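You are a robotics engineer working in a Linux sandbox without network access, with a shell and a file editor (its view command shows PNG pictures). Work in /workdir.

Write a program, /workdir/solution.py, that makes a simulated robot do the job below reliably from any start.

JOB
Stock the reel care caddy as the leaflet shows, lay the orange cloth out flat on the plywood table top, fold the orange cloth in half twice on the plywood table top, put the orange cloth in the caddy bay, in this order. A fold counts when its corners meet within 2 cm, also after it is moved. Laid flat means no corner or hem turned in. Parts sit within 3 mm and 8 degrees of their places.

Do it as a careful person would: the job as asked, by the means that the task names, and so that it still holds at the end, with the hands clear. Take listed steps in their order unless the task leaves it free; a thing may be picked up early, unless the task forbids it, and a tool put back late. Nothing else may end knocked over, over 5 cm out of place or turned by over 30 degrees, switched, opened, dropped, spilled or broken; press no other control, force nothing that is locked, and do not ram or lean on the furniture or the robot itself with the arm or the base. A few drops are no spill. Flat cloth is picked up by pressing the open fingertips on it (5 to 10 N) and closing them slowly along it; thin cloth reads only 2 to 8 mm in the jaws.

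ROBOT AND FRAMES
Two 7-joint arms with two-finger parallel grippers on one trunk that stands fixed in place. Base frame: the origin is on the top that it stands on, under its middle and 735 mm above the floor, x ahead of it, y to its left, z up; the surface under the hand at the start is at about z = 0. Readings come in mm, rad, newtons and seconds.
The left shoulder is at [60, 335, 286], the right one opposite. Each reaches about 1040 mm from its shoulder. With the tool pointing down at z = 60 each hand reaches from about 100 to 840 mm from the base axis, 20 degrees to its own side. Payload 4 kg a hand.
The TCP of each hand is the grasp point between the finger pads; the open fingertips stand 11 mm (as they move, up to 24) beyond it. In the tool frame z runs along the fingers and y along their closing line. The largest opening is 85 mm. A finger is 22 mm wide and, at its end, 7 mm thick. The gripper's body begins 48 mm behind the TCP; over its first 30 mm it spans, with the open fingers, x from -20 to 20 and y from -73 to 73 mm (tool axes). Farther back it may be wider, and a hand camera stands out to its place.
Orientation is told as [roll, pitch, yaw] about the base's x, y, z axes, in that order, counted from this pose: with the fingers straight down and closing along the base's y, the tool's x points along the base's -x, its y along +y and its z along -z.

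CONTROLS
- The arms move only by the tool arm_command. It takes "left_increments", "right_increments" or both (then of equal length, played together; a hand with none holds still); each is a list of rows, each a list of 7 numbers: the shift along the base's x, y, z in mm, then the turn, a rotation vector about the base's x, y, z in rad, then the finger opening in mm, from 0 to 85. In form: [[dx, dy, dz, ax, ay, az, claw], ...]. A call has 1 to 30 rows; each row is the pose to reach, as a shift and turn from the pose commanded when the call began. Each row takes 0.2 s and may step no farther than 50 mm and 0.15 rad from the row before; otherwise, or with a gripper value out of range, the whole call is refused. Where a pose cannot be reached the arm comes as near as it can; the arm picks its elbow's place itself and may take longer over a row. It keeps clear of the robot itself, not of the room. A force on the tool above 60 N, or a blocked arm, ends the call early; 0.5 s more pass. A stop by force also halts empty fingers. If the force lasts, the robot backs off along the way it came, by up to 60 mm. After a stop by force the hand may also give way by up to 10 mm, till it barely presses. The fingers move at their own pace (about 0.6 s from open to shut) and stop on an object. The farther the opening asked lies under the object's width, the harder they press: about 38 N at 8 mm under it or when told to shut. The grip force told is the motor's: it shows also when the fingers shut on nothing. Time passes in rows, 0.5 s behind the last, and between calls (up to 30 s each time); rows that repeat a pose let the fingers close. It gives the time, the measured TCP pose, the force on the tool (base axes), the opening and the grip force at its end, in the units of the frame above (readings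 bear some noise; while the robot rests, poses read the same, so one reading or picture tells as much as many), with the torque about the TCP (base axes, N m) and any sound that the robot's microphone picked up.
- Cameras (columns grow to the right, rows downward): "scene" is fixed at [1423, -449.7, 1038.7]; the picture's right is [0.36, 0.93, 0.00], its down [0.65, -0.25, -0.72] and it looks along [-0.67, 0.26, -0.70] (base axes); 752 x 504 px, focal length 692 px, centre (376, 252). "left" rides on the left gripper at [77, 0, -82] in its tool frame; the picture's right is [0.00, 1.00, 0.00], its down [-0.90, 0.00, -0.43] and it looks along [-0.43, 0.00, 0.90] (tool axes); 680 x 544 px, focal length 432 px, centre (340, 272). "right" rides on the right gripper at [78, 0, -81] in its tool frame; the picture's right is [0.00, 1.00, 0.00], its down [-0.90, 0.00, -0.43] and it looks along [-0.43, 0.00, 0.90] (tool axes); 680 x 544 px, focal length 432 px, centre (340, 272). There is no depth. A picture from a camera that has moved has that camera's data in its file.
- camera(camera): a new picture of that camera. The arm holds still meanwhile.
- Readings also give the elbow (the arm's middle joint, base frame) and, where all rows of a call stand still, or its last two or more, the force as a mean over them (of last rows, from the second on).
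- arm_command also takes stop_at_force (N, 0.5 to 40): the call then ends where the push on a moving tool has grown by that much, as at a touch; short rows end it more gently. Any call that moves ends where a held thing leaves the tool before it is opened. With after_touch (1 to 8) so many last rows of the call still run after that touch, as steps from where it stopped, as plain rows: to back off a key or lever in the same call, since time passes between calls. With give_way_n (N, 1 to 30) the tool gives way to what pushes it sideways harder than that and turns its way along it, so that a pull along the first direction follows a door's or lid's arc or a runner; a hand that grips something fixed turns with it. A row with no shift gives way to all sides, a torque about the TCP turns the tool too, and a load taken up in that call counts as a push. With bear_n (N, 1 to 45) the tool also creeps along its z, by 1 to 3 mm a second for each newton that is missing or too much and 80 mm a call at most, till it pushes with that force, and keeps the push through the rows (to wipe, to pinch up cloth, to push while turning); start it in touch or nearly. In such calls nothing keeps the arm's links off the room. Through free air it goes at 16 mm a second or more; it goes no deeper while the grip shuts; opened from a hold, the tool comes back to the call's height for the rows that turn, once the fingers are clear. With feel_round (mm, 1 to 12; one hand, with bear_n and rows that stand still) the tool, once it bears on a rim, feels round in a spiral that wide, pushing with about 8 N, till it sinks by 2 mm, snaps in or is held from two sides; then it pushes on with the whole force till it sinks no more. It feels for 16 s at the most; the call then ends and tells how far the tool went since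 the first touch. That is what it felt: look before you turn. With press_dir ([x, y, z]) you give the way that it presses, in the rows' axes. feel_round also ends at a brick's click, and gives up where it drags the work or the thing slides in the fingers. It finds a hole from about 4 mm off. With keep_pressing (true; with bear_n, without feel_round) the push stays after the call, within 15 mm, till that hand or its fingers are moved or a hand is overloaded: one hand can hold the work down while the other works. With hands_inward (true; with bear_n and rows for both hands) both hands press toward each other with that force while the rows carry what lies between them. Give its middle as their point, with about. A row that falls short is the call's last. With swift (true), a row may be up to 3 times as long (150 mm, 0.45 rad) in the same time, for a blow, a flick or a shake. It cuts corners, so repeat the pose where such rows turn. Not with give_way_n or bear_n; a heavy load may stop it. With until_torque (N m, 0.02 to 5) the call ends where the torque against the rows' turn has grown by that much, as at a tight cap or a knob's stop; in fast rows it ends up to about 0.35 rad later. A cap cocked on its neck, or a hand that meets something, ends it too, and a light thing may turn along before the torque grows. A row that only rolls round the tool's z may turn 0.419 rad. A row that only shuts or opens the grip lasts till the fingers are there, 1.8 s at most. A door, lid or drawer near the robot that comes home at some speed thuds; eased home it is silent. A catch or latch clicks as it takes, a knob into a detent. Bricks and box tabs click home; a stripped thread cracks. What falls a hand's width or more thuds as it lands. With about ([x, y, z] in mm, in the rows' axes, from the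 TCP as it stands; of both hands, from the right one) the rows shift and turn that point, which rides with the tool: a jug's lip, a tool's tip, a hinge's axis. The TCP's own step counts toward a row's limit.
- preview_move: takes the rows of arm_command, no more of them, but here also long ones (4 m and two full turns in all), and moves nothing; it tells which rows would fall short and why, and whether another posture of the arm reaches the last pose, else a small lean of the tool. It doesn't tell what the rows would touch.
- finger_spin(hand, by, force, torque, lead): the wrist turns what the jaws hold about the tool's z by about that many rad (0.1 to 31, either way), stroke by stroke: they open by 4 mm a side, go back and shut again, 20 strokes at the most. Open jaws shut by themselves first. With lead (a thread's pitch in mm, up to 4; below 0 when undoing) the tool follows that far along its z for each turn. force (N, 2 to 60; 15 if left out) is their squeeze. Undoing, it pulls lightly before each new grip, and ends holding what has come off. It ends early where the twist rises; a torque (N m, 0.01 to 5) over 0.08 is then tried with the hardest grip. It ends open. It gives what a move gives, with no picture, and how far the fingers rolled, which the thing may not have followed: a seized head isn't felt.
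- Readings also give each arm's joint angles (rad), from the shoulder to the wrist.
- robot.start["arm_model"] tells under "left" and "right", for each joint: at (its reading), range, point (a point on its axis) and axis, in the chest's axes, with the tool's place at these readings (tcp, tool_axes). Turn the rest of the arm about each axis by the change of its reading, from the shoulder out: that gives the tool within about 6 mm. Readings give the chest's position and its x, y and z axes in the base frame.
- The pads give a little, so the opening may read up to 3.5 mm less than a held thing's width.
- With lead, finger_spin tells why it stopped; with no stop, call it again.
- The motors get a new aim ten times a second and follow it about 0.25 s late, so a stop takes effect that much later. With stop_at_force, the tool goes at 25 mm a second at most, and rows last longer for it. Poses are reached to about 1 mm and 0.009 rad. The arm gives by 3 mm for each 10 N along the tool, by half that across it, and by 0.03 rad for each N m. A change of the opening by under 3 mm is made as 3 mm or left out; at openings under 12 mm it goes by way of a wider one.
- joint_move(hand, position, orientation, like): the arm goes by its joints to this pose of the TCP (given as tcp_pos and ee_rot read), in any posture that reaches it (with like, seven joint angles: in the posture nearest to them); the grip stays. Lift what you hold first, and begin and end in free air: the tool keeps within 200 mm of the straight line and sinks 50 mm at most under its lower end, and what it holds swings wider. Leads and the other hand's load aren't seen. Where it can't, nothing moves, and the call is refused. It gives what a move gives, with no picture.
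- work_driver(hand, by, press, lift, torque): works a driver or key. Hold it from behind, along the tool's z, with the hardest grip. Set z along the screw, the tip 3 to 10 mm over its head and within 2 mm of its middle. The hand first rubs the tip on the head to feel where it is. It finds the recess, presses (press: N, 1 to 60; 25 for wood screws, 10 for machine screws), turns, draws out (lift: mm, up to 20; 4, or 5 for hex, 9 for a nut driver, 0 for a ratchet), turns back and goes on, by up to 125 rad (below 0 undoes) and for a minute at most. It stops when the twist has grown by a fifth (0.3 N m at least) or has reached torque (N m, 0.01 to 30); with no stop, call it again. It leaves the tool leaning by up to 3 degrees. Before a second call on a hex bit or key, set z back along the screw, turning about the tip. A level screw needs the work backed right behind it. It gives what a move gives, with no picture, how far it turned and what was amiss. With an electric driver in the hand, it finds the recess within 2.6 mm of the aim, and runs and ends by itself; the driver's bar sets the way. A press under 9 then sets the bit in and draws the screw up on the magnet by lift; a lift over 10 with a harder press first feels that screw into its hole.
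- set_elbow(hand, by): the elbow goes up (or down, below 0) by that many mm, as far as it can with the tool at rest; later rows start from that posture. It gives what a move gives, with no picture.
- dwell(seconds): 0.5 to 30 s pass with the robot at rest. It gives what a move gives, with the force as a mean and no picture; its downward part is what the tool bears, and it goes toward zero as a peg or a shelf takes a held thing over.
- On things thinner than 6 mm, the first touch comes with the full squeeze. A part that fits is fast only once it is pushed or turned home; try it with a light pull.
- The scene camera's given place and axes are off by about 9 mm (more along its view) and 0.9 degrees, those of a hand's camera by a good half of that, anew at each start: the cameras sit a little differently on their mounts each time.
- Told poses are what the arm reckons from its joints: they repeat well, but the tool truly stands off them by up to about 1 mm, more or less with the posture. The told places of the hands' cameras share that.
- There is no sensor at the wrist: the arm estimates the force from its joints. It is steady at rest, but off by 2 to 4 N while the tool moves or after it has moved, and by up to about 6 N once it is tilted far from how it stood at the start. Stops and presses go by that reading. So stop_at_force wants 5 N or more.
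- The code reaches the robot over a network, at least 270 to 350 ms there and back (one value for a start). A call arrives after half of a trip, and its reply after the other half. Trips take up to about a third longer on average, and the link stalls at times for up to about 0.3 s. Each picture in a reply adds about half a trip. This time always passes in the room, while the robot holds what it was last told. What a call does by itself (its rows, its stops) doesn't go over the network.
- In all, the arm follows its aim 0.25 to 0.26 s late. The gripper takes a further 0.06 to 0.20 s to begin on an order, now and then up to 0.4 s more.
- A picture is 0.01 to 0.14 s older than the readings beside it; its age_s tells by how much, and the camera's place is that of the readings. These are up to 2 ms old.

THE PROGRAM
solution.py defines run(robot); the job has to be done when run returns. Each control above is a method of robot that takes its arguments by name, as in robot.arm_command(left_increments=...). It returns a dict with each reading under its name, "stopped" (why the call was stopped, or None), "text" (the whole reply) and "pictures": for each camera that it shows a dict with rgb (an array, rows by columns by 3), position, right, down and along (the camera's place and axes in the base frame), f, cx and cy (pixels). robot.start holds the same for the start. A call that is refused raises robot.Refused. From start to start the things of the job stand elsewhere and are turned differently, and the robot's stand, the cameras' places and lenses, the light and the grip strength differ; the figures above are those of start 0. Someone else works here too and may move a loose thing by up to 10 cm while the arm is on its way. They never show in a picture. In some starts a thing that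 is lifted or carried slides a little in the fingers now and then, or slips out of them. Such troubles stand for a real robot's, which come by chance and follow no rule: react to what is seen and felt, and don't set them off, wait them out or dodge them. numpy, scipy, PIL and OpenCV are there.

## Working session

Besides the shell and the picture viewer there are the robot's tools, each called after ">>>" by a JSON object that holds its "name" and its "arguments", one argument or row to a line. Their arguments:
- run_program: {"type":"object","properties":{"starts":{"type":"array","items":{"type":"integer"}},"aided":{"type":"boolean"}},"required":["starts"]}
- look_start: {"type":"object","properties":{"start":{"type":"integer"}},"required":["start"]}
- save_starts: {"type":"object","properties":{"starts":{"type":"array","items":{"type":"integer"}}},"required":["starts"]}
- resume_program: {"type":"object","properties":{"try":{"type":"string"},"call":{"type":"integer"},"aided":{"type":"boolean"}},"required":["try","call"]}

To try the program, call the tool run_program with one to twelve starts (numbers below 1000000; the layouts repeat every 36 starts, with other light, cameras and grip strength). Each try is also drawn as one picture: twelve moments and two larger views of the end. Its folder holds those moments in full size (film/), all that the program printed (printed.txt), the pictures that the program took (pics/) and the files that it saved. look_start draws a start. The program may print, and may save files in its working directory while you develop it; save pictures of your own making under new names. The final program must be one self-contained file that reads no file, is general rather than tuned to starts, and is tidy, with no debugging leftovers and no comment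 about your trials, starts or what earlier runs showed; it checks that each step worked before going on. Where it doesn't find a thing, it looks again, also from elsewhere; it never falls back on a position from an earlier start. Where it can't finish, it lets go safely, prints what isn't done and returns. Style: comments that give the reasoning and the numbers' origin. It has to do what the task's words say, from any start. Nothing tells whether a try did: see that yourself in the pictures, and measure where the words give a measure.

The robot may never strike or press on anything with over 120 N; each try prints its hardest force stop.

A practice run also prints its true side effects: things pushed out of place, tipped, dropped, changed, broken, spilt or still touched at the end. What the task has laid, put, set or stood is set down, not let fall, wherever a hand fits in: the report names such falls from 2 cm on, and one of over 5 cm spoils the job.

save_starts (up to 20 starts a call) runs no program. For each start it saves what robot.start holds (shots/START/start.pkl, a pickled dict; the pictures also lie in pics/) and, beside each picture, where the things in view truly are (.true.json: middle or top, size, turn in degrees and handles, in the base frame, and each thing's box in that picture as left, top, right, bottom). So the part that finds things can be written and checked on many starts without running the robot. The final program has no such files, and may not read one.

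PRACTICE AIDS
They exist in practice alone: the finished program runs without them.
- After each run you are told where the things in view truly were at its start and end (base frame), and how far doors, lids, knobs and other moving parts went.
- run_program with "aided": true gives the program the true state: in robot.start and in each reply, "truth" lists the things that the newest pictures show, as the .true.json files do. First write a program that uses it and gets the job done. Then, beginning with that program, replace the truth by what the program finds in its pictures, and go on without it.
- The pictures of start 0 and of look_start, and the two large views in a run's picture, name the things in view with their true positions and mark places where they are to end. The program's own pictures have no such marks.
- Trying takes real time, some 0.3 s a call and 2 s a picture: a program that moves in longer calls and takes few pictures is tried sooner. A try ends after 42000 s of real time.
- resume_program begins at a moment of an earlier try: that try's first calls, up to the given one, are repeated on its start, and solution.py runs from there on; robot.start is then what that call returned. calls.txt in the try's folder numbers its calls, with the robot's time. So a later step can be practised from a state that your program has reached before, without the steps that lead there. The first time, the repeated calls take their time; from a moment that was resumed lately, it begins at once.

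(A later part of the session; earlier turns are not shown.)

```bash
cd /workdir; python3 dev/evs.py '051_start*' | cut -c1-2200
```

```text
== 051_start0
72#31 surveyed | !!#100 TXT: heard: thud | !!#153 STOP: stopped in row 2 (left hand): it sank and bears again, or is held from two sides; the commanded pose is now th | !!raise Trouble("not in the caddy's holes: " + ", ".join(left)) | !!<run_path>.Trouble: not in the caddy's holes: wax stick | 460#193 stockfail | #196 0.29 | 469#196 tidied False [93, 104, 167, 167] z[7, 1, 10, 1] | spread | #211 0.53 | 521#211 tidied False [83, 201, 259, 268] z[6, 4, 1, 1] | spread | #226 0.84 | 570#226 tidied False [161, 281, 284, 311] z[2, 6, 1, 3] | spread | #241 0.96 | 617#241 tidied True [297, 306, 308, 311] z[1, 6, 1, 1] | 655#251 landed w[2.4, 2.1] gaps[4, 13] | 664#255 landed w[2.4, 2.1] gaps[3, 19] | #262 0.50 | 683#262 folded True ex[2, 2, 3, 1, -1] GAPS[3, 19] | 683#262 fold1 True | slid | #269 0.51 | slid | #276 0.49 | clamped | #286 0.25 | 743#286 folded True ex[5, -2, 3, 9, -1] GAPS[2, 3, 9, 10, 10, 12] | 743#286 fold2 True | slid | #296 0.26 | #303 0.26 | slid | #310 0.26 | #317 0.26 | 817#317 stowed False | #319 0.26 | 820#319 tidied False [3, 3, 10, 12] z[-1, -4, 10, 8] | spread | !!#321 STOP: stopped in row 3 (left hand): the arm was blocked (upper arm on something outside); the commanded pose is now | !!#322 STOP: stopped in row 7 (left hand): the arm was blocked (upper arm on something outside); the commanded pose is now | !!#323 STOP: stopped in row 10 (left hand): the arm was blocked (upper arm on something outside); the commanded pose is now | #330 0.26 | 863#330 tidied False [6, 7, 14, 17] z[-1, -7, 11, 9] | spread | #346 0.36 | 917#346 tidied False [13, 110, 150, 163] z[2, 9, 5, 6] | spread | !!#356 STOP: stopped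 in row 25 (left hand): the arm was blocked (upper arm on something outside); the commanded pose is now | !!#358 STOP: stopped in row 11 (left hand): the arm was blocked (upper arm on something outside); the commanded pose is now | #361 0.36 | 972#361 tidied False [90, 103, 178, 227] z[3, 5, 2, 1] | spread | !!#367 TXT: right hand out of reach, approached as far as the arm can: row 7 (row 7: the arm would meet the other arm; short by 4.0 mm and 0.087 rad) | !!#368 STOP: stopped in row 1 (left hand): the force on the tool changed by as much as was
== 051_start2
72#31 surveyed | !!#134 STOP: stopped in row 2 (right hand): it sank and bears again, or is held from two sides; the commanded pose is now t | 304#139 stocked | #141 0.25 | 308#141 tidied False [70, 94, 130, 139] z[17, 1, 1, 1] | spread | !!#147 TXT: left hand out of reach, approached as far as the arm can: row 16 (row 16: the arm would meet the other arm; short by 12.0 mm and 0.0 rad) | #161 0.48 | 372#161 tidied False [129, 169, 209, 224] z[3, 1, 1, 10] | spread | #176 0.67 | 420#176 tidied False [127, 175, 263, 278] z[20, 1, 1, 10] | spread | #191 0.84 | 464#191 tidied False [229, 256, 299, 310] z[3, 3, 1, 6] | spread | #208 0.97 | 513#208 tidied True [299, 302, 309, 311] z[15, 10, 1, 2] | 546#217 landed w[2.3, 2.3] gaps[3, 15] | 556#221 landed w[2.3, 2.3] gaps[3, 16] | #226 0.51 | 567#226 folded True ex[2, -3, 4, 3, 1] GAPS[4, 16] | 567#226 fold1 True | slid | #234 0.50 | slid | #241 0.50 | clamped | #251 0.26 | 631#251 folded True ex[6, 5, 4, 2, -3] GAPS[2, 5, 5, 14, 14, 16] | 631#251 fold2 True | slid | #261 0.26 | clamped | #274 0.26 | 699#274 folded True ex[6, -1, 1, 2, -1] GAPS[2, 6, 8, 14, 14, 19] | 699#274 stowed True | 699#274 done
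== 051_start3
73#31 surveyed | !!#42 TXT: heard: thud | 369#168 stocked | #170 0.24 | 373#170 tidied False [59, 85, 124, 137] z[8, 1, 1, 1] | spread | !!#176 TXT: right hand out of reach, approached as far as the arm can: row 12 (row 12: the arm would meet the other arm; short by 20.0 mm and 0.0 rad) | !!#178 TXT: right hand out of reach, approached as far as the arm can: row 2 (row 2: joint 7 at its end (1 is at the shoulder); short by 8.0 mm and 0.0  | !!#179 TXT: right hand out of reach, approached as far as the arm can: row 1 (row 1: joint 7 at its end (1 is at the shoulder); short by 21.0 mm and 0.0 | !!#180 TXT: right hand out of reach, approached as far as the arm can: row 1 (row 1: joint 7 at its end (1 is at the shoulder); short by 19.0 mm and 0.0 | !!#181 TXT: right hand out of reach, approached as far as the arm can: row 1 (row 1: joint 7 at its end (1 is at the shoulder); short by 19.0 mm and 0.0 | !!#182 TXT: right hand out of reach, approached as far as the arm can: row 1 (row 1: joint 7 at its end (1 is at the shoulder); short by 20.0 mm and 0.0 | !!#184 TXT: right hand out of reach, approached as far as the arm can: row 1 (row 1: joint 7 at its end (1 is at the shoulder); short by 8.0 mm and 0.07 | !!#REFUSED arm_command row 1 steps farther than a row can; nothing moved | !!#187 TXT: right hand out of reach, approached as far as the arm can: row 4 (row 4: joint 7 at its end (1 is at the shoulder); short by 16.0 mm and 0.0 | !!#189 TXT: right hand out of reach, approached as far as the arm can: row 2 (row 2: joint 7 at its end (1 is at the shoulder); short by 15.0 mm and 0.0 | !!#190 TXT: right hand out of reach, approached as far as the arm can: row 1 (row 1: joint 7 at its end (1 is at the shoulder); short by 38.0 mm and 0.0 | #194 0.27 | 435#194 tidied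 False [88, 100, 120, 142] z[17, 2, 1, 1] | spread | #204 0.27 | 466#204 tidied False [79, 114, 122, 141] z[4, 3, 1, 1] | spread | !!#210 TXT: left hand out of reach, approached as far as the arm can: row 7 (row 7: the arm would meet the other arm; short by 4.0 mm and 0.105 rad) | #225 0.51 | 534#225 tidied False [106, 189, 223, 231] z[1, 10, 1, 3] | spread | !!#226 TXT: left hand out of reach, approached as fa
== 051_start9
72#31 surveyed | 296#133 stocked | #135 0.28 | 300#135 tidied False [34, 86, 115, 159] z[12, 4, 3, 1] | spread | !!#141 TXT: right hand out of reach, approached as far as the arm can: row 16 (row 16: the arm would meet the other arm; short by 12.0 mm and 0.0 rad) | #151 0.43 | 358#151 tidied False [105, 187, 208, 211] z[12, 3, 1, 1] | spread | !!#152 TXT: right hand out of reach, approached as far as the arm can: row 6 (row 6: joint 7 at its end (1 is at the shoulder); short by 3.0 mm and 0.01 | !!#153 TXT: right hand out of reach, approached as far as the arm can: row 1 (row 1: joint 7 at its end (1 is at the shoulder); short by 26.0 mm and 0.0 | !!#165 STOP: stopped in row 26 (left hand): the arm was blocked (upper arm on something outside); the commanded pose is now | #170 0.40 | 426#170 tidied False [68, 189, 202, 207] z[32, 2, 1, 1] | spread | !!#177 STOP: stopped in row 1 (left hand): the force on the tool changed by as much as was asked (hand on the other arm); t | #188 0.43 | 484#188 tidied False [109, 121, 139, 158] z[1, 3, 1, 1] | spread | #203 0.87 | 529#203 tidied False [258, 263, 267, 300] z[2, 29, 1, 1] | spread | #218 0.82 | 573#218 tidied False [231, 257, 260, 294] z[1, 30, 1, 1] | spread | #233 0.91 | 621#233 tidied False [252, 256, 278, 293] z[17, 3, 1, 1] | spread | slip | #248 0.93 | 667#248 tidied False [229, 249, 288, 296] z[1,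 7, 5, 13] | spread | #263 0.88 | 713#263 tidied False [227, 276, 276, 300] z[1, 1, 1, 12] | spread | #278 0.92 | 759#278 tidied False [252, 269, 296, 302] z[5, 1, 2, 12] | spread | #293 0.95 | sweep | sweep | #303 0.97 | 836#303 tidied False [271, 294, 300, 307] z[1, 1, 1, 10] | spread | slip | #317 0.78 | 878#317 tidied False [229, 238, 277, 300] z[13, 1, 5, 1] | spread | #332 0.98 | 922#332 tidied True [294, 304, 309, 311] z[9, 26, 9, 1] | 954#341 landed w[2.4, 2.4] gaps[6, 28] | 963#345 landed w[2.4, 2.4] gaps[6, 25] | #349 0.51 | 975#349 folded True ex[3, 1, 8, 3, -1] GAPS[6, 24] | 975#349 fold1 True | slid | #360 0.50 | slid | #367 0.50 | clamped | #378 0.26 | 1046#378 folded True ex[6, 1, 3, 5, -2] GAPS[4, 12, 13, 18, 21, 22] | 1046#378 fold2 True | slid | #388 0.27 | clamped | #401 0.26 | 1114#401 folded True 
== 051_start10
74#31 surveyed | 319#141 stocked | #145 0.24 | 328#145 tidied False [83, 97, 149, 153] z[10, 2, 8, 1] | spread | !!#151 STOP: stopped in row 6 (left hand): the arm was blocked (arm near the other arm); the commanded pose is now the meas | #166 0.73 | 390#166 tidied False [202, 255, 301, 307] z[11, 6, 1, 1] | spread | #182 0.95 | 441#182 tidied False [256, 298, 310, 311] z[1, 1, 1, 1] | spread | #198 0.96 | 491#198 tidied True [286, 298, 304, 312] z[1, 3, 1, 1] | slid | #205 0.95 | 541#214 landed w[2.0, 2.4] gaps[4, 6] | 552#218 landed w[2.0, 2.4] gaps[2, 3] | #225 0.51 | 570#225 folded True ex[-1, 1, 9, -3, -4] GAPS[3, 4] | 570#225 fold1 True | slid | #234 0.51 | slid | #241 0.51 | slid | #248 0.50 | clamped | #258 0.26 | 651#258 folded True ex[7, 8, 6, -1, -3] GAPS[1, 2, 3, 3, 3, 4] | 651#258 fold2 True | slid | #269 0.27 | clamped | #282 0.26 | 724#282 folded True ex[8, -3, 6, 7, -1] GAPS[2, 3, 7, 8, 9, 9] | 724#282 stowed True | 724#282 done
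== 051_start13
73#31 surveyed | !!#134 STOP: stopped in row 2 (right hand): it sank and bears again, or is held from two sides; the commanded pose is now t | 311#139 stocked | #141 0.23 | 316#141 tidied False [58, 93, 130, 145] z[6, 2, 1, 1] | spread | !!#147 TXT: right hand out of reach, approached as far as the arm can: row 8 (row 8: the arm would meet the other arm; short by 12.0 mm and 0.0 rad) | !!#148 STOP: stopped in row 2 (right hand): the force on the tool changed by as much as was asked (hand on the other arm); | #159 0.29 | 380#159 tidied False [60, 120, 157, 189] z[30, 2, 6, 1] | spread | !!#166 STOP: stopped in row 1 (left hand): the force on the tool changed by as much as was asked (hand on the other arm); t | !!#169 TXT: right hand out of reach, approached as far as the arm can: row 30 (row 30: the arm would meet the other arm; short by 3.0 mm and 0.07 rad) | !!#170 TXT: right hand out of reach, approached as far as the arm can: row 1 (row 1: the arm would meet the other arm; short by 12.0 mm and 0.052 rad) | #180 0.55 | 440#180 tidied False [84, 182, 207, 212] z[1, 2, 10, 1] | spread | #197 0.45 | 501#197 tidied False [58, 118, 150, 237] z[1, 4, 2, 2] | spread | #214 0.71 | 552#214 tidied False [121, 239, 261, 294] z[1, 1, 28, 1] | spread | #230 0.93 | 601#230 tidied False [264, 266, 295, 307] z[1, 1, 1, 1] | spread | #245 0.87 | 646#245 tidied False [215, 269, 289, 301] z[1, 1, 1, 1] | spread | #260 0.80 | 691#260 tidied False [175, 246, 248, 267] z[1, 1, 1, 1] | spread | #277 0.90 | 743#277 tidied False [162, 262, 298, 316] z[1, 1, 1, 1] | spread | slip | #290 0.70 | 786#290 tidied False [164, 183, 256, 305] z[11, 2, 2, 9] | spread | #306 0.97 | 835#306 tidied True [298, 304, 310, 315] z[1, 6, 3, 8] | 863#315 landed w[2.3, 2.3] gaps[5, 7] | 873#319 landed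 w[2.3, 2.3] gaps[6, 6] | #323 0.51 | 884#323 folded True ex[5, 2, 8, 1, 2] GAPS[6, 8] | 884#323 fold1 True | slid | #334 0.51 | slid | #343 0.51 | clamped | #354 0.26 | 963#354 folded True ex[4, 4, 4, 4, -1] GAPS[3, 4, 5, 9, 9, 11] | 963#354 fold2 True | slid | #364 0.27 | #371 0.27 | slid | #378 0.27 | clamped | #389 0.26 | 1060#389 folded True ex[1, -2, 4, 4, -2] GAPS[3, 6, 8, 9, 9, 12] | 1060#389 stowed T
== 051_start15
78#34 surveyed | 320#142 stocked | #144 0.30 | 324#144 tidied False [82, 116, 159, 182] z[5, 1, 40, 1] | spread | #160 0.45 | 376#160 tidied False [115, 123, 239, 287] z[1, 1, 8, 4] | spread | #176 0.91 | 427#176 tidied False [237, 297, 304, 307] z[12, 7, 2, 2] | spread | #191 0.97 | 475#191 tidied True [300, 302, 304, 311] z[2, 8, 4, 1] | slid | #198 0.97 | slid | #205 0.97 | 589#214 landed w[2.3, 2.0] gaps[9, 34] | 598#218 landed w[2.3, 2.0] gaps[9, 38] | #223 0.51 | 610#223 folded True ex[2, -1, 3, 2, 2] GAPS[9, 37] | 610#223 fold1 True | slid | #233 0.51 | slid | #242 0.51 | clamped | #252 0.26 | 679#252 folded True ex[6, 1, -1, -4, 0] GAPS[8, 11, 13, 27, 35, 37] | 679#252 fold2 True | slid | #262 0.26 | #269 0.26 | slid | #276 0.26 | #283 0.26 | 755#283 stowed False | #285 0.26 | 758#285 tidied False [12, 13, 17, 25] z[-6, 1, 7, 5] | clamped | drag | #296 0.28 | 793#296 tidied False [16, 67, 255, 267] z[1, 28, 6, 3] | spread | #312 0.45 | 862#312 tidied False [27, 191, 219, 220] z[1, 14, 1, 1] | spread | #330 0.95 | sweep | #336 0.99 | 930#336 tidied False [295, 303, 306, 310] z[3, 1, 9, 4] | spread | slip | #350 0.83 | 972#350 tidied False [212, 218, 275, 297] z[4, 10, 11, 2] | spread | #365 0.97 | sweep | #371 0.97 | 1034#371 tidied True [294, 307, 309, 313] z[2, 11, 1, 1] | slid | #378 0.97 | 1112#387 landed w[2.3, 2.3] gaps[7, 7] | 1121#391 landed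 w[2.3, 2.3] gaps[2, 6] | #396 0.52 | 1133#396 folded True ex[7, 1, 4, 1, 0] GAPS[3, 6] | 1133#396 fold1 True | slid | #406 0.51 | clamped | #416 0.26 | 1185#416 folded True ex[6, 0, 1, 6, 0] GAPS[3, 7, 7, 15, 16, 18] | 1185#416 fold2 True | slid | #427 0.26 | clamped | #438 0.26 | 1252#438 folded False ex[-9, 7, 44, 0, 28] GAPS[5, 11, 11, 16, 20, 23] | 1252#438 stowed False | #440 0.26 | 1256#440 timeup
== 051_start17
71#31 surveyed | 322#147 stocked | #149 0.30 | 327#149 tidied False [91, 104, 169, 175] z[1, 1, 44, 1] | spread | #166 0.52 | 383#166 tidied False [54, 192, 238, 246] z[3, 2, 1, 1] | spread | #181 0.95 | 427#181 tidied True [294, 294, 307, 308] z[8, 7, 1, 1] | !!#189 STOP: stopped in row 16 (left hand): the arm was blocked (upper arm on something outside); the commanded pose is now | 455#190 landed w[2.0, 2.0] gaps[22, 28] | 464#194 landed w[2.0, 2.0] gaps[6, 23] | #199 0.48 | 478#199 folded True ex[1, -17, 3, -1, 2] GAPS[6, 24] | 478#199 fold1 True | slid | #206 0.48 | slid | #213 0.48 | clamped | #224 0.26 | 541#224 folded True ex[0, -2, 11, 6, -2] GAPS[4, 9, 11, 13, 18, 20] | 541#224 fold2 True | slid | #234 0.26 | clamped | #247 0.27 | 614#247 folded True ex[-1, -1, 2, -7, 7] GAPS[5, 9, 13, 20, 26, 28] | 614#247 stowed True | 614#247 done
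== 051_start22
73#31 surveyed | !!#110 STOP: stopped in row 2 (right hand): it sank and bears again, or is held from two sides; the commanded pose is now t | 319#147 stocked | #149 0.26 | 323#149 tidied False [49, 88, 130, 147] z[3, 2, 1, 1] | spread | !!#155 TXT: left hand out of reach, approached as far as the arm can: row 16 (row 16: the arm would meet the other arm; short by 11.0 mm and 0.0 rad) | #165 0.83 | 375#165 tidied False [264, 265, 268, 310] z[12, 4, 1, 1] | spread | #183 0.50 | 427#183 tidied False [18, 51, 59, 234] z[1, 1, 7, 1] | spread | #198 0.73 | 473#198 tidied False [57, 259, 259, 267] z[1, 1, 3, 1] | spread | !!#207 TXT: right hand out of reach, approached as far as the arm can: row 1 (row 1: the arm would meet the other arm; short by 3.0 mm and 0.087 rad) | #215 0.73 | 525#215 tidied False [212, 222, 239, 267] z[11, 1, 2, 1] | spread | #226 0.74 | 555#226 tidied False [221, 222, 243, 271] z[9, 1, 2, 1] | spread | #242 0.97 | sweep | #248 0.99 | 619#248 tidied False [294, 299, 306, 310] z[7, 7, 8, 1] | spread | slip | #261 0.84 | 664#261 tidied False [229, 238, 249, 307] z[15, 39, 1, 14] | spread | #276 0.97 | sweep | #278 0.97 | 714#278 tidied False [289, 298, 309, 313] z[1, 1, 1, 13] | spread | slip | #291 0.84 | 762#291 tidied False [208, 213, 258, 301] z[4, 3, 1, 1] | spread | #306 0.86 | 809#306 tidied False [243, 284, 307, 311] z[1, 7, 2, 1] | spread | #322 0.44 | 858#322 tidied False [34, 78, 110, 191] z[1, 1, 1, 7] | spread | #332 0.46 | 884#332 tidied False [32, 88, 110, 189] z[2, 1, 1, 7] | spread | #346 0.65 | 927#346 tidied False [69, 221, 266, 290] z[3, 22, 1, 4] | spread | #362 0.83 | 978#362 tidied False [256, 263, 277, 299] z[16, 6, 1, 10] | spread | #378 0.94 | 1027#378 tidied False [248, 273, 300, 307] z[9, 2, 1, 1] | 1027#378 timeup
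== 051_start24
72#31 surveyed | !!#106 STOP: stopped in row 2 (right hand): it sank and bears again, or is held from two sides; the commanded pose is now t | !!#140 STOP: stopped in row 2 (right hand): it sank and bears again, or is held from two sides; the commanded pose is now t | 315#145 stocked | #147 0.23 | 320#147 tidied False [68, 85, 133, 133] z[8, 1, 1, 1] | spread | !!#153 TXT: right hand out of reach, approached as far as the arm can: row 19 (row 19: the arm would meet the other arm; short by 15.0 mm and 0.0 rad) | #164 0.43 | 381#164 tidied False [120, 176, 183, 195] z[29, 3, 1, 5] | spread | #181 0.54 | 433#181 tidied False [137, 155, 261, 285] z[18, 1, 3, 1] | spread | #198 0.85 | 480#198 tidied False [244, 271, 276, 291] z[14, 21, 1, 1] | spread | #214 0.87 | 528#214 tidied False [214, 269, 286, 296] z[1, 21, 1, 1] | spread | #229 0.85 | 572#229 tidied False [228, 256, 277, 290] z[1, 21, 2, 1] | spread | slip | #242 0.60 | 623#242 tidied False [142, 176, 202, 206] z[4, 1, 3, 25] | spread | #257 0.84 | 670#257 tidied False [195, 278, 291, 300] z[5, 1, 1, 12] | spread | #273 0.84 | 719#273 tidied False [190, 293, 294, 297] z[16, 1, 1, 31] | spread | #283 0.84 | 747#283 tidied False [199, 280, 297, 307] z[20, 1, 1, 13] | spread | slip | #296 0.80 | 788#296 tidied False [185, 251, 279, 299] z[2, 12, 3, 30] | spread | #311 0.90 | 835#311 tidied False [271, 276, 298, 305] z[1, 11, 1, 4] | spread | #332 0.96 | sweep | #342 0.97 | 911#342 tidied True [302, 302, 304, 305] z[1, 15, 2, 1] | 940#351 landed w[2.5, 2.5] gaps[21, 24] | 950#355 landed w[2.5, 2.5] gaps[11, 24] | #359 0.51 | 963#359 folded True ex[4, 2, 15, 1, 1] GAPS[11, 24] | 963#359 fold1 True | slid | #367 0.51 | slid | #376 0.51 | slid | #385 0.51 | slid | #392 0.51 | clamped | #403 0.26 | 1058#403 folded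 True ex[4, 5, 1, -1, 2] GAPS[9, 10, 13, 16, 18, 23] | 1058#403 fold2 True | slid | #413 0.26 | clamped | #426 0.27 | 1126#426 folded True ex[10, 1, -1, 4, 3] GAPS[12, 14, 17, 21, 23, 31] | 1126#426 stowed True | 1126#426 done
== 051_start28
71#31 surveyed | !!#106 STOP: stopped in row 2 (right hand): it sank and bears again, or is held from two sides; the commanded pose is now t | !!#144 STOP: stopped in row 2 (right hand): it sank and bears again, or is held from two sides; the commanded pose is now t | 321#149 stocked | #151 0.22 | 326#151 tidied False [66, 89, 125, 146] z[7, 2, 1, 1] | spread | !!#157 TXT: left hand out of reach, approached as far as the arm can: row 8 (row 8: the arm would meet the other arm; short by 6.0 mm and 0.157 rad) | !!#158 STOP: stopped in row 2 (right hand): the force on the tool changed by as much as was asked (hand on the other arm); | #173 0.26 | 394#173 tidied False [61, 146, 149, 152] z[3, 1, 20, 4] | spread | #190 0.39 | 450#190 tidied False [29, 137, 138, 157] z[1, 1, 6, 3] | spread | #207 0.86 | 499#207 tidied False [243, 284, 298, 303] z[1, 1, 29, 27] | spread | #222 0.93 | 547#222 tidied False [282, 289, 290, 299] z[1, 1, 1, 28] | spread | #239 0.94 | 599#239 tidied False [235, 285, 296, 311] z[1, 1, 1, 18] | spread | slip | #252 0.74 | 641#252 tidied False [180, 192, 229, 293] z[1, 3, 2, 1] | spread | #268 0.93 | 689#268 tidied False [289, 289, 301, 314] z[1, 3, 8, 1] | spread | #284 0.91 | 740#284 tidied False [276, 282, 295, 303] z[1, 2, 4, 1] | spread | #299 0.86 | 787#299 tidied False [249, 282, 290, 300] z[1, 11, 1, 1] | spread | slip | #312 0.79 | 831#312 tidied False [187, 213, 234, 308] z[13, 16, 1, 11] | spread | #327 0.95 | 876#327 tidied True [300, 305, 309, 309] z[1, 1, 1, 10] | 902#336 landed w[2.9, 1.9] gaps[12, 31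] | 912#340 landed w[2.9, 1.9] gaps[13, 28] | #344 0.48 | 923#344 folded False ex[9, 10, 9, -26, 2] GAPS[12, 25] | 923#344 fold1 False | #346 0.48 | 926#346 tidied False [12, 25, 296, 308] z[4, 1, 1, 1] | spread | #362 0.46 | 973#362 tidied False [21, 32, 275, 292] z[2, 2, 1, 1] | spread | #378 0.94 | sweep | sweep | #390 0.97 | sweep | #398 0.97 | 1072#398 tidied False [278, 286, 299, 303] z[1, 3, 1, 12] | 1072#398 timeup
== 051_start31
74#31 surveyed | 330#140 stocked | #142 0.26 | 335#142 tidied False [61, 80, 119, 148] z[7, 1, 10, 1] | spread | !!#149 TXT: right hand out of reach, approached as far as the arm can: row 8 (row 8: the arm would meet the other arm; short by 4.0 mm and 0.105 rad) | !!#REFUSED arm_command row 1 steps farther than a row can; nothing moved | !!#150 STOP: stopped in row 1 (left hand): the force on the tool changed by as much as was asked (hand on the other arm); t | !!#151 STOP: stopped in row 1 (left hand): the force on the tool changed by as much as was asked (hand on the other arm); t | !!#152 STOP: stopped in row 1 (right hand): the force on the tool changed by as much as was asked (hand on the other arm); | !!#153 STOP: stopped in row 1 (left hand): the force on the tool changed by as much as was asked (hand on the other arm); t | !!#154 STOP: stopped in row 1 (left hand): the force on the tool changed by as much as was asked (hand on the other arm); t | !!#155 STOP: stopped in row 1 (left hand): the force on the tool changed by as much as was asked (hand on the other arm); t | !!#156 STOP: stopped in row 1 (left hand): the force on the tool changed by as much as was asked (hand on the other arm); t | #166 0.45 | 408#166 tidied False [133, 171, 221, 280] z[1, 2, 1, 1] | spread | #184 0.42 | 465#184 tidied False [47, 152, 197, 292] z[19,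 1, 15, 4] | spread | #203 0.38 | 519#203 tidied False [91, 148, 211, 219] z[2, 7, 17, 1] | spread | !!#209 TXT: right hand out of reach, approached as far as the arm can: row 10 (row 10: the arm would meet the other arm; short by 3.0 mm and 0.122 rad) | !!#210 STOP: stopped in row 5 (left hand): the arm was blocked (hand on the other arm); the commanded pose is now the measu | !!#211 TXT: left hand out of reach, approached as far as the arm can: row 8 (row 8: the arm would meet the other arm; short by 12.0 mm and 0.0 rad) | #220 0.41 | 584#220 tidied False [91, 154, 157, 233] z[4, 1, 7, 1] | spread | !!#222 TXT: left hand out of reach, approached as far as the arm can: row 18 (row 18: the arm would meet the other arm; short by 47.0 mm and 0.052 rad) | !!#223 TXT: right hand out of reach, approached as far as the arm can: row 3 (r
```

```bash
cd /workdir; cat src/60_stock.py
```

```text
# ---------------------------------------------------------------------------- stocking

SURE = 0.33             # likeness: a container in plain view gives over 0.4, other things under 0.3
GRIP_HEIGHT = 48.0      # TCP over the foot: the fingertips clear the rack, the palm the caps
HOVER = 80.0            # over the grip: the fingertips pass over all caps

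Grip = namedtuple("Grip", "merit room pose")


def hole_of(part, caddy, z=HOLE_Z):
    return to_base(caddy, (HOLE_U[part.hole], HOLE_V, z))


def in_its_hole(view, maps, part, caddy):
    """Whether the picture shows the container upright and fully down in its own hole."""
    rim = hole_of(part, caddy, RACK_Z)
    down = sharpen(view, maps, sunk(part, RACK_Z - HOLE_Z), rim, UP)
    on_top = sharpen(view, maps, part, rim, UP)
    return down.score > max(0.28, on_top.score) and dist(down.foot, rim) < 3.5


def finger_balls(pose):
    """The two fingers and their links as centres and radii."""
    balls = np.array([[0, side * (pose[6] / 2 + out), z, r] for side in (-1, 1) for out, z, r in
                      ((4, 14, 8), (5, 0, 10), (8, -15, 12), (20, -35, 17))])
    return pose[:3] + balls[:, :3] @ axes_of(pose).T, balls[:, 3]


def in_tool(pose, sighting):
    """The sighting in the tool frame, once the pads have centred the container between them."""
    R = axes_of(pose)
    return Sighting((sighting.foot - pose[:3]) @ R * [1, 0, 1],
                    unit(sighting.axis @ R * [1, 0, 1]), sighting.score)


def upright(held, foot, facing, opening):
    """The pose that has the held container upright with its foot there."""
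    pose = pose_at(foot, facing, toward(facing) * np.arctan2(held.axis[0], -held.axis[2]), opening)
    return changed(pose, by=-axes_of(pose) @ held.foot)


class Stocking:
    """Stands the containers in their holes, one after the other."""

    def __init__(self, rig, bench):
        self.rig, self.bench = rig, bench
        self.seen = {}        # by hole: the last sighting of each container that is still out
        self.seated = set()
        self.refuted = []     # (hole, foot) of sightings that a close look didn't bear out

    def hand_for(self, *points):
        """The arm on the bay's side works clear of the leaflet; it is taken if it reaches."""
        def strain(hand):
            spans = [dist(p[:2], SHOULDER[hand][:2]) for p in points]
            behind = from_base(self.bench.frame(), SHOULDER[hand])[1] > 0
            return max(0, max(spans) - 690, SHORTEST + 15 - min(spans)) + behind

        return min(HANDS, key=strain)

    def look(self, hand):
        view = self.rig.look(hand)
        return view, paint_maps(view, self.bench.white[hand])

    def missing(self):
        return [part for part in PARTS if part.hole not in self.seated | set(self.seen)]

    def known(self):
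        return {hole: Sighting(hole_of(PARTS[hole], self.bench.frame()), UP, 1.0)
                for hole in self.seated} | self.seen

    def gap(self, part, centres, radii):
        """How far these balls keep off the other containers, each taken as a chain of balls."""
        balls = [[0, 0, -1000, 0]]
        for hole, (foot, axis, _) in self.known().items():
            r, height = PARTS[hole].radius, height_of(PARTS[hole])
            if hole != part.hole:
                balls += [[*(foot + axis * s), r] for s in np.linspace(r / 2, height - r / 2, 9)]
        balls = np.array(balls)
        return (np.linalg.norm(centres[:, None] - balls[:, :3], axis=2)
                - balls[:, 3] - radii[:, None]).min()

    def spot_all(self, hand, centre):
        """Note where one new picture shows the containers that are missing."""
        view, maps = self.look(hand)
        self.bench.follow_caddy(hand, view)
        caddy = self.bench.caddy[hand]
        rests = places(caddy, centre, 200, 3.0)
        rests = rests[np.where(rests[:, 2] > 0, True, self.bench.room_at(rests) > 10)]
        for hole, sighting in self.known().items():
            blank_out(view, maps, PARTS[hole], sighting)
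        # The black and the white one come last: the others' caps and labels look like them.
        for part in sorted(self.missing(), key=lambda p: p.bands[0][2] in ("black", "white")):
            here = rests
            for foot in (foot for hole, foot in self.refuted if hole == part.hole):
                here = here[np.linalg.norm(here - foot, axis=1) > 25]
            sighting = find_standing(view, maps, part, here)
            if sighting.score < 0.45:
                if in_its_hole(view, maps, part, caddy):
                    self.seated.add(part.hole)
                    continue
                sighting = max(sighting, find_lying(view, maps, part, here), key=lambda s: s.score)
            if sighting.score > SURE:
                self.seen[part.hole] = sighting
                blank_out(view, maps, part, sighting)

    def search(self):
        """Look at the bay from several sides, then round the caddy, till all containers show."""
        self.seen = {}
        for u, v in ((0, -26), (0, 90), (0, -230), (240, 0), (-240, 0)):
            spot = to_base(self.bench.frame(), (u, v, 0))
            hand = self.hand_for(spot)
            park(self.rig, self.bench, other(hand))
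            for turned in (-1.1, 1.1, 0, -1.9, 1.9):
                # From 70 mm beyond the spot the camera looks back at it and sees things' sides.
                beyond = 70 * toward(heading(outward(hand, spot)) + turned)
                pose = above(hand, at(spot + beyond, 290), turned)
                if can_take(hand, pose) and self.bench.clearance(hand, pose) > 20:
                    travel(self.rig, self.bench, hand, pose)
                    self.spot_all(hand, spot)
                if not self.missing():
                    return
        self.refuted = []

    def top_grips(self, hand, part, foot):
        """Grips from above; closing across the rack's line is best, as so it goes in the hole."""
        along = self.bench.caddy[hand][2]
        for angle in np.radians(np.arange(-90, 91, 15)):
            pose = reaching(hand, pose_at(foot + UP * GRIP_HEIGHT, along + angle,
                                          opening=2 * part.radius + 23))
            if can_take(hand, pose):
                room = min(self.gap(part, *finger_balls(pose)),
                           self.bench.clearance(hand, pose) + 10, 6)
                yield Grip(room - abs(angle), room, pose)

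    def side_grips(self, hand, part, sighting):
        """Grips across a fallen container, with the fingers leaning toward its foot."""
        caddy, (foot, axis, _) = self.bench.caddy[hand], sighting
        along, body = unit(at(axis, 0)), [z for z, r, _ in part.bands if r == part.radius][-1]
        across = np.cross(UP, along)
        for lean, back, s, aside in itertools.product(
                np.radians([45, 35, 25, 15]), (0, np.pi), (min(body - 10, 42), 26), (0, -7, 7)):
            point = foot + axis * s
            pose = pose_at(point + across * aside, heading(along) + back, -along * lean,
                           2 * part.radius + 21)
            pose[:3] -= 10 * axes_of(pose)[:, 2]
            # The shut fingertips stay 2 mm off whatever lies under them.
            tips = [point + across * (aside + side * (part.radius + out))
                    for side in (-1, 1) for out in (12, 18)]
            lowest = floor_under(caddy, np.array(tips)).max() + 2
            raised = max(0, lowest + tip_drop(changed(pose, opening=2 * part.radius)) - pose[2])
            pose[2] += raised
            if can_take(hand, pose) and lowest < point[2] + part.radius / 3:
                balls = [np.concatenate(pair) for pair in
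                         zip(finger_balls(pose), (b[1:] for b in arm_balls(hand, pose)))]
                room = min(self.gap(part, *balls), self.bench.clearance(hand, pose) + 22, 8)
                yield Grip(room + 4 * lean - 0.2 * raised - 0.1 * abs(aside) + 0.05 * s, room, pose)

    def best_grip(self, hand, part, sighting):
        grips = (self.top_grips(hand, part, sighting.foot) if sighting.axis[2] == 1
                 else self.side_grips(hand, part, sighting))
        return max(grips, key=lambda grip: grip.merit, default=Grip(-np.inf, -np.inf, None))

    def close_on(self, hand, part):
        rig, width = self.rig, 2 * part.radius
        # 5 mm under its width presses with about 20 N: enough, and no harm to a thin tube.
        rig.go(hand, *(changed(rig.pose(hand), opening=width + d) for d in (5, -5)))
        return self.holds(hand, part)

    def holds(self, hand, part):
        return (self.rig.read[hand + "_grip_force"] > 8
                and abs(self.rig.width(hand) - 2 * part.radius) < 4)

    def let_go(self, hand, part):
        rig = self.rig
        here = changed(rig.pose(hand), opening=max(rig.opening[hand], 2 * part.radius + 13))
        rig.go(hand, here)
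        back = here[:3] - axes_of(here)[:, 2] * HOVER   # out along the fingers
        rig.go(hand, reaching(hand, pose_at(back, here[3], here[4:6], here[6])))

    def look_at_grip(self, hand, part, held):
        view, maps = self.look(hand)
        return view, find_in_grip(view, maps, part, self.rig.pose(hand), held)

    def stand_at(self, hand, part, held, foot, facing):
        """Carry what is held over the caps to that place, set it down upright and let go."""
        rig, opening = self.rig, self.rig.opening[hand]
        high = upright(held, at(foot, TALLEST + 25), facing, opening)
        rig.go(hand, changed(rig.pose(hand), z=max(high[2], 190)), high, step=25)
        if self.holds(hand, part):
            held = self.look_at_grip(hand, part, held)[1]
            rig.go(hand, upright(held, foot + 20 * UP, facing, opening), step=25)
            rig.feel_down(hand, upright(held, foot - 6 * UP, facing, opening), 6)
        self.let_go(hand, part)

    def take(self, hand, part):
        """Grip the standing container; gives its sighting in the tool frame, or None."""
        rig, foot = self.rig, self.seen[part.hole].foot
        grip = self.best_grip(hand, part, self.seen[part.hole]).pose
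        # Someone may move it at any time: look from above, and again from between the fingers.
        # From 20 mm aside the camera sees enough of even the squat jar's side.
        hover = changed(grip, opening=WIDE, by=UP * HOVER + 20 * toward(grip[3]))
        travel(rig, self.bench, hand, reaching(hand, hover))
        sighting = find_standing(*self.look(hand), part, places(self.bench.caddy[hand], foot, 21, 2))
        if sighting.score < SURE:
            self.refuted.append((part.hole, foot))
            return None
        self.seen[part.hole], grip = sighting, changed(grip, by=sighting.foot - foot)
        rig.go(hand, reaching(hand, changed(grip, by=UP * HOVER)))
        if rig.feel_down(hand, grip, 8):
            sighting = sharpen(*self.look(hand), part, sighting.foot, UP)
            # The palm hides the cap now, so the likeness is lower.
            if sighting.score > 0.2 and self.close_on(hand, part):
                return in_tool(rig.pose(hand), sighting)
        self.let_go(hand, part)
        return None

    def low_way(self, part, start):
        """A way for the foot, just over the rack, between the others to its hole; or None."""
        caddy = self.bench.frame()
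        across = toward(caddy[2] + np.pi / 2) * (part.radius + 4)
        outline = np.array([UP * 10, UP * 30, UP * 45 + across, UP * 45 - across])
        radii = np.array([part.radius, part.radius, 13, 13])

        def room(way):
            points = np.concatenate([np.linspace(a, b, 16) for a, b in zip(way, way[1:])])
            return self.gap(part, (points[:, None] + outline).reshape(-1, 3), np.tile(radii, 48))

        # Over to a lane that runs along the rack, down that lane, and square to the hole.
        end = HOLE_U[part.hole]
        ways = [np.vstack([start, to_base(caddy, [[u, v, z], [end, v, z], [end, HOLE_V, z]])])
                for u, v, z in grid((0, 20), (130, 70), 10, start[2]).reshape(-1, 3)]
        best = max(ways, key=lambda way: min(room(way), 8) - 0.01 * sum(map(dist, way, way[1:])))
        return best if room(best) > 3 else None

    def carry(self, hand, part, held):
        """Bring the container over its hole, the foot 14 mm over the rim."""
        rig, caddy, grip = self.rig, self.bench.caddy[hand], self.rig.pose(hand)
        start, end, way = self.seen[part.hole].foot, hole_of(part, caddy, RACK_Z + 14), None
        # Carried low it has little way to fall; otherwise it goes over all the caps.
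        if abs(wrap(caddy[2] - grip[3])) < 0.1 and not self.missing() and start[2] == BAY_Z:
            way = self.low_way(part, at(start, end[2]))
        if way is not None:
            rig.go(hand, *(upright(held, p, caddy[2], grip[6]) for p in way), stop_at_force=10)
        if way is None or dist(rig.pose(hand)[:3], upright(held, end, caddy[2], 0)[:3]) > 5:
            high = upright(held, at(end, max(TALLEST, start[2]) + 22), caddy[2], grip[6])
            if self.holds(hand, part):
                rig.go(hand, changed(rig.pose(hand), z=high[2]), high,
                       upright(held, end + 10 * UP, caddy[2], grip[6]), step=25)

    def insert(self, hand, part, held):
        """Lower the container into its hole and let go; gives None then, else how it is held."""
        rig, opening = self.rig, self.rig.opening[hand]
        for attempt in range(3):
            if not self.holds(hand, part):
                break
            # It may have slid on the way, and the caddy stands loose: look at both.
            view, held = self.look_at_grip(hand, part, held)
            if not self.bench.check_caddy(hand, view):
                break
            caddy = self.bench.caddy[hand]
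            over, down = (upright(held, hole_of(part, caddy, z), caddy[2], opening)
                          for z in (RACK_Z + 5, HOLE_Z - 8))
            rig.go(hand, changed(over, z=max(over[2], rig.pose(hand)[2])))
            rig.go(hand, over, down, stop_at_force=6)
            if attempt and rig.pose(hand)[2] > down[2] + 14 and self.holds(hand, part):
                rig.go(hand, rig.pose(hand), bear_n=8, feel_round=3)
                rig.go(hand, changed(rig.pose(hand), z=down[2]), stop_at_force=6)
            if rig.pose(hand)[2] < down[2] + 14:   # on the rim it would be 28 mm short
                self.let_go(hand, part)
                return None
            rig.go(hand, changed(rig.pose(hand), z=over[2] + 8))
        return held

    def seat(self, hand, part):
        rig, bench, held = self.rig, self.bench, self.take(hand, part)
        if held is None:
            return
        self.refuted, facing = [], rig.pose(hand)[3]
        self.carry(hand, part, held)
        held = self.insert(hand, part, held)
        if held is None:
            rig.go(hand, changed(rig.pose(hand), opening=WIDE, by=15 * toward(bench.caddy[hand][2])))
            view, maps = self.look(hand)
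            if bench.check_caddy(hand, view) and in_its_hole(view, maps, part, bench.caddy[hand]):
                self.seated.add(part.hole)
        elif self.holds(hand, part):
            self.stand_at(hand, part, held, self.seen[part.hole].foot, facing)   # to start afresh
        else:
            self.let_go(hand, part)

    def stand_up(self, hand, part):
        """Pick up a fallen container, turn it upright and stand it on the free table top."""
        rig, bench, sighting, looks = self.rig, self.bench, self.seen[part.hole], []
        middle = sighting.foot + sighting.axis * height_of(part) / 2
        for turned in (-1.2, 1.2):
            beyond = 10 * toward(heading(outward(hand, middle)) + turned)
            travel(rig, bench, hand, above(hand, at(middle + beyond, 150), turned))
            looks.append(self.look(hand))
        sighting = fit_freely(looks, part, sighting)
        grip = self.best_grip(hand, part, sighting).pose
        if sighting.score < 0.28 or grip is None:
            self.refuted.append((part.hole, self.seen[part.hole].foot))
            return
        travel(rig, bench, hand, reaching(hand, changed(grip, z=TALLEST + 50)))
        if not rig.feel_down(hand, grip, 7):
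            rig.go(hand, changed(rig.pose(hand), by=3 * UP))
        if not self.close_on(hand, part):
            self.let_go(hand, part)
            return
        self.refuted, grip, options = [], rig.pose(hand), []
        held = in_tool(grip, sighting)
        for foot, facing in itertools.product(places(bench.frame(), bench.frame(), 280, 40),
                                              np.radians(np.arange(0, 360, 30))):
            if (bench.room_at(foot) > 60 and 350 < dist(foot[:2], SHOULDER[hand][:2]) < 660
                    and abs(from_base(bench.frame(), foot)[0]) < 220):   # short of the cloth
                pose = upright(held, foot, facing, grip[6])
                if all(can_take(hand, changed(pose, by=UP * up)) for up in (0, 140)):
                    room = min(bench.clearance(hand, pose, TALLEST),
                               self.gap(part, *arm_balls(hand, pose)), 30)
                    options.append((room - 0.02 * dist(foot, middle)
                                    - 3 * abs(wrap(facing - grip[3])), foot, facing))
        if options:
            self.stand_at(hand, part, held, *max(options, key=lambda option: option[0])[1:])
        else:
            self.let_go(hand, part)

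    def stock(self):
        """Go on till all containers stand in their holes."""
        for _ in range(4 * len(PARTS)):
            if self.missing():
                self.search()
            jobs = [(self.hand_for(sighting.foot, hole_of(PARTS[hole], self.bench.frame())),
                     PARTS[hole], sighting) for hole, sighting in sorted(self.seen.items())]
            # In the leaflet's order, except that one which is hemmed in waits for the others.
            rooms = [min(self.best_grip(*job).room, 0) for job in jobs]
            if not jobs or max(rooms) < -15:
                break
            hand, part, sighting = jobs[np.argmax(rooms)]
            park(self.rig, self.bench, other(hand))
            (self.seat if sighting.axis[2] == 1 else self.stand_up)(hand, part)
            del self.seen[part.hole]
        left = [part.name for part in PARTS if part.hole not in self.seated]
        if left:
            raise Trouble("not in the caddy's holes: " + ", ".join(left))
```

```bash
cd /workdir; awk '/  #8[6-9] |  #9[0-9] |  #1[0-9][0-9] /{p=1} /stockfail/{p=0} p' runs/051_start0/log.txt | cut -c1-190 | sed 's/ q3,5,6,7.*ez[0-9]*//' | head -120
```

```text
  #86 193s/483r   | r [469.2 106.2  90.3] F[-1  2  2] w24.5 g18
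  #87 196s/492r  {'stop_at_force': 6} | r [470.1 104.8  56.3] F[-2  0  1] w24.5 g18 STOP: stopped in row 3 (right hand): the force on the tool changed by
  #88 198s/497r   | r [470.1 104.8  56.3] F[-1  0  1] w38.5 g0
  #89 199s/500r   | r [470.9 105.3 136.8] F[0 0 2] w38.5 g0
insert(right, reel oil bottle, S([ 0.1  0.  48.2] [-0.01 -0.   -1.  ] 0.62)) -> None [0.4s]
  #90 201s/503r   | r [486.  105.  136.2] F[-2  0  3] w85.0 g0
  #91 picture right
fit_rack 0.68 [-0.02  0.12 -0.11]
in_its_hole(reel oil bottle, [445.55  -2.3   -0.  ]) -> True [0.0s]
  #92 203s/510r   | r [432.4   5.  136.3] F[-1  2  1] w85.0 g0
  #93 picture right
find_standing(swab tube) -> S([413.7   5.5   8. ] [0. 0. 1.] 0.63) [0.0s]
  #94 206s/518r   | r [413.8   5.1 135.6] F[1 1 0] w43.8 g0
  #95 210s/529r  {'stop_at_force': 8} | r [413.7   5.5  55.9] F[1 0 2] w43.8 g0
  #96 picture right
  #97 212s/538r   | r [413.9   5.6  56.1] F[1 0 2] w20.6 g18
take(right, swab tube) -> S([-0.1 -0.  48.1] [ 0. -0. -1.] 0.51) [0.2s]
  #98 222s/584r  {'stop_at_force': 10} | r [504.7 104.2  89.6] F[ 2 -4  1] w20.6 g17
  #99 picture right
find_in_grip(swab tube, [504.7  104.2   89.6    0.     0.    -0.01  16.  ], S([-0.1 -0.  48.1] [ 0. -0. -1.] 0.51)) -> S([ 0.4  0.  66.7] [-0.03  0.   -1.  ] 0.15) [0.3s]
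fit_rack 0.06 [ 4.69 -1.98  3.8 ]
insert(right, swab tube, S([-0.1 -0.  48.1] [ 0. -0. -1.] 0.51)) -> S([ 0.4  0.  66.7] [-0.03  0.   -1.  ] 0.15) [0.4s]
  #100 226s/607r   | r [415.6   6.8 187.4] F[0 3 0] w14.7 g0 STOP: stopped in row 12 (right hand): the held thing left the tool; the commanded pose is no
  #101 227s/613r   | r [415.6   7.  187.3] F[-1  3  0] w33.9 g0
  #102 228s/616r   | r [418.    5.5 268.8] F[-1  1  1] w33.9 g0
stand_at(right, swab tube, S([ 0.4  0.  66.7] [-0.03  0.   -1.  ] 0.15), [413.73   5.49   8.  ], -0.00) -> None [0.0s]
  #103 231s/622r   | r [509.5 -57.9 288.4] F[-1  1  0] w85.0 g0
  #104 picture right
fit_rack 0.41 [ 4.15 -0.8   3.08]
follow_caddy True
find_standing(swab tube) -> S([375.9 -43.2   8. ] [0. 0. 1.] 0.12) [0.0s]
in_its_hole(swab tube, [447.45  37.03   0.08]) -> False [0.0s]
find_lying(swab tube) -> S([408.7 -15.3  18.5] [-0.94 -0.34  0.  ] 0.17) [0.1s]
find_standing(graphite tube) -> S([481.9  49.9   8. ] [0. 0. 1.] 0.30) [0.0s]
in_its_hole(graphite tube, [447.45  37.03   0.08]) -> False [0.0s]
find_lying(graphite tube) -> S([496.3  22.2  15. ] [-0.5   0.87  0.  ] 0.19) [0.1s]
find_standing(wax stick) -> S([379.2  61.1   8. ] [0. 0. 1.] 0.36) [0.0s]
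in_its_hole(wax stick, [447.45  37.03   0.08]) -> False [0.0s]
find_lying(wax stick) -> S([395.5  59.2  16.4] [-0.88  0.47  0.  ] 0.41) [0.2s]
  #105 237s/639r   | r [430.8  40.7 290.3] F[ 0 -1  2] w85.0 g0
  #106 picture right
fit_rack 0.68 [ 1.62 -0.44  1.5 ]
follow_caddy True
find_standing(swab tube) -> S([352.6 -14.3   8. ] [0. 0. 1.] 0.17) [0.0s]
in_its_hole(swab tube, [450.81  34.24   0.11]) -> False [0.0s]
find_lying(swab tube) -> S([412.7 -21.9  18.5] [-0.98 -0.21  0.  ] 0.38) [0.1s]
find_standing(graphite tube) -> S([482.1  49.4   8. ] [0. 0. 1.] 0.60) [0.0s]
  #107 243s/656r   | r [382.7 -34.5 149.7] F[0 3 0] w85.0 g0
  #108 picture right
  #109 249s/674r   | r [368.8 -20.9 150.4] F[2 1 1] w85.0 g0
  #110 picture right
fit_freely(((., .), (., .)), swab tube, S([412.7 -21.9  18.5] [-0.98 -0.21  0.  ] 0.38)) -> S([411.9 -24.9  15.6] [-0.98 -0.17  0.03] 0.41) [1.5s]
  #111 256s/691r   | r [363.8 -33.6 144.9] F[ 0 -1  1] w42.0 g0
  #112 261s/704r  {'stop_at_force': 7} | r [363.6 -33.9  34.5] F[0 2 0] w42.0 g0
  #113 264s/710r   | r [363.7 -34.   34.7] F[0 2 0] w20.6 g18
  #114 270s/730r   | r [ 426.  -174.   169.2] F[-2  2  2] w20.6 g18
  #115 picture right
find_in_grip(swab tube, [ 426.   -174.    169.2     2.62   -0.65    0.38   16.  ], S([-21.4   0.   48.1] [ 0.69 -0.   -0.73] 0.41)) -> S([-21.4   0.   48.1] [ 0.69 -0.   -0.73] 0.41) [0.3s]
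  #116 272s/741r   | r [ 425.6 -175.5   69.7] F[-2  1  1] w20.6 g18
  #117 274s/748r  {'stop_at_force': 6} | r [ 425.9 -173.8   50.8] F[1 1 2] w20.6 g18 STOP: stopped in row 2 (right hand): the force on the tool changed b
  #118 276s/753r  {'stop_at_force': 6} | r [ 426.1 -174.1   50.8] F[0 1 2] w20.6 g19 STOP: stopped in row 2 (right hand): the force on the tool changed b
  #119 278s/759r   | r [ 426.1 -174.1   50.8] F[0 1 1] w33.9 g0
  #120 279s/763r   | r [ 473.7 -201.8  109.2] F[-1  0  0] w33.9 g0
stand_at(right, swab tube, S([-21.4   0.   48.1] [ 0.69 -0.   -0.73] 0.41), [ 410.78 -165.88    0.  ], 2.62) -> None [0.5s]
  #121 286s/778r   | r [517.8 -23.5 284.2] F[0 2 2] w85.0 g0
  #122 287s/782r   | r [517.7 -17.8 290.2] F[-2  1  0] w85.0 g0
  #123 picture right
fit_rack 0.68 [ 0.08  0.18 -0.02]
follow_caddy True
find_standing(swab tube) -> S([ 413.7 -167.3    0. ] [0. 0. 1.] 0.55) [0.0s]
find_standing(graphite tube) -> S([481.8  49.8   8. ] [0. 0. 1.] 0.36) [0.0s]
in_its_hole(graphite tube, [450.89  34.42   0.11]) -> False [0.0s]
find_lying(graphite tube) -> S([504.9  28.5  15. ] [-0.72  0.69  0.  ] 0.18) [0.1s]
find_standing(wax stick) -> S([377.9  67.2   8. ] [0. 0. 1.] 0.40) [0.0s]
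in_its_hole(wax stick, [450.89  34.42   0.11]) -> False [0.0s]
find_lying(wax stick) -> S([390.7  52.4  16.4] [-0.81  0.59  0.  ] 0.44) [0.2s]
  #124 291s/791r   | r [ 433.9 -165.5  128.3] F[2 2 1] w85.0 g0
  #125 picture right
find_standing(swab tube) -> S([ 413.9 -166.9    0. ] [0. 0. 1.] 0.49) [0.0s]
  #126 293s/797r   | r [ 414.2 -167.1  127.9] F[2 3 1] w44.4 g0
  #127 297s/806r  {'stop_at_force': 8} | r [ 413.3 -166.6   47.2] F[ 1 -1  2] w44.4 g0
  #128 picture right
  #129 300s/813r   | r [ 413.5 -166.8   48. ] F[0 2 0] w20.6 g18
take(right, swab tube) -> S([ 0.4 -0.  48. ] [-0.  0. -1.] 0.52) [0.2s]
  #130 306s/829r   | r [498.3 149.  100. ] F[-1  0  0] w20.6 g18
  #131 picture right
find_in_grip(swab tube, [498.3  149.   100.     0.11   0.     0.    16.  ], S([ 0.4 -0.  48. ] [-0.  0. -1.] 0.52)) -> S([ 0.4 -0.  48. ] [-0.  0. -1.] 0.52) [0.3s]
fit_rack 0.41 [ 0.2  -0.1  -0.25]
  #132 308s/838r   | r [497.8 147.8  99.8] F[-2  2  0] w20.6 g18
  #133 311s/847r  {'stop_at_force': 6} | r [498.4 147.9  55.5] F[0 2 2] w20.6 g18 STOP: stopped in row 3 (right hand): the force on the tool changed by a
  #134 312s/852r   | r [498.4 147.9  55.4] F[0 2 1] w33.6 g0
  #135 314s/854r   | r [497.8 147.8 135.8] F[0 2 2] w33.6 g0
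insert(right, swab tube, S([ 0.4 -0.  48. ] [-0.  0. -1.] 0.52)) -> None [0.4s]
  #136 315s/857r   | r [512.5 148.9 135.4] F[-1  0  2] w84.7 g0
  #137 picture right
fit_rack 0.66 [ 0.28 -0.12  0.37]
in_its_hole(swab tube, [451.37  34.2    0.11]) -> True [0.0s]
  #138 320s/867r   | r [ 380.6 -399.3  450.5] F[0 1 1] w84.7 g0
  #139 324s/873r   | l [501.6  51.4 135.9] F[ 1  0 -2] w85.0 g0
  #140 picture left
find_standing(graphite tube) -> S([480.5  47.8   8. ] [0. 0. 1.] 0.58) [0.0s]
  #141 326s/880r   | l [480.4  48.8 136.6] F[ 3  0 -1] w37.1 g0
  #142 330s/889r  {'stop_at_force': 8} | l [480.7  47.5  55.2] F[ 0 -2 -2] w37.1 g0
  #143 picture left
  #144 333s/896r   | l [481.   47.5  55.5] F[ 0 -2 -2] w14.0 g17
take(left, graphite tube) -> S([-1.5 -0.  47.5] [-0.  0. -1.] 0.65) [0.3s]
  #145 341s/923r  {'stop_at_force': 10} | l [558.2 155.   89.4] F[ 0  1 -3] w14.0 g17
  #146 picture left
find_in_grip(graphite tube, [558.2  155.    89.4    0.12   0.     0.     9.  ], S([-1.5 -0.  47.5] [-0.  0. -1.] 0.65)) -> S([-1.5 -0.  47.5] [-0.  0. -1.] 0.65) [0.3s]
fit_rack 0.18 [-2.19 -0.42 -1.54]
  #147 343s/932r   | l [557.8 153.9  89.3] F[-1  0 -2] w14.0 g18
  #148 345s/939r  {'stop_at_force': 6} | l [558.2 152.9  74.8] F[0 2 1] w14.0 g17 STOP: stopped in row 2 (left hand): the force on the tool changed by as
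  #149 346s/944r   | l [557.7 152.6  88.3] F[ 0 -2 -2] w14.0 g18
  #150 picture left
find_in_grip(graphite tube, [557.7 152.6  88.3   0.1   0.    0.    9. ], S([-1.5 -0.  47.5] [-0.  0. -1.] 0.65)) -> S([-1.5 -0.  47.5] [-0.  0. -1.] 0.65) [0.3s]
fit_rack 0.17 [-1.66  1.41 -1.4 ]
  #151 348s/953r   | l [558.6 153.6  88.7] F[ 0 -1 -2] w14.0 g18
  #152 350s/961r  {'stop_at_force': 6} | l [557.4 153.6  74.1] F[-2 -1 -1] w14.0 g17 STOP: stopped in row 2 (left hand): the force on the tool changed by
  #153 355s/988r  {'bear_n': 8, 'feel_round': 3} | l [555.7 153.6  55.4] F[ 0 -1  0] w14.0 g17 STOP: stopped in row 2 (left hand): it sank and bears agai
  #154 356s/994r  {'stop_at_force': 6} | l [555.8 153.6  55.4] F[-1 -2  0] w14.0 g18 STOP: stopped in row 2 (left hand): the force on the tool changed by
```

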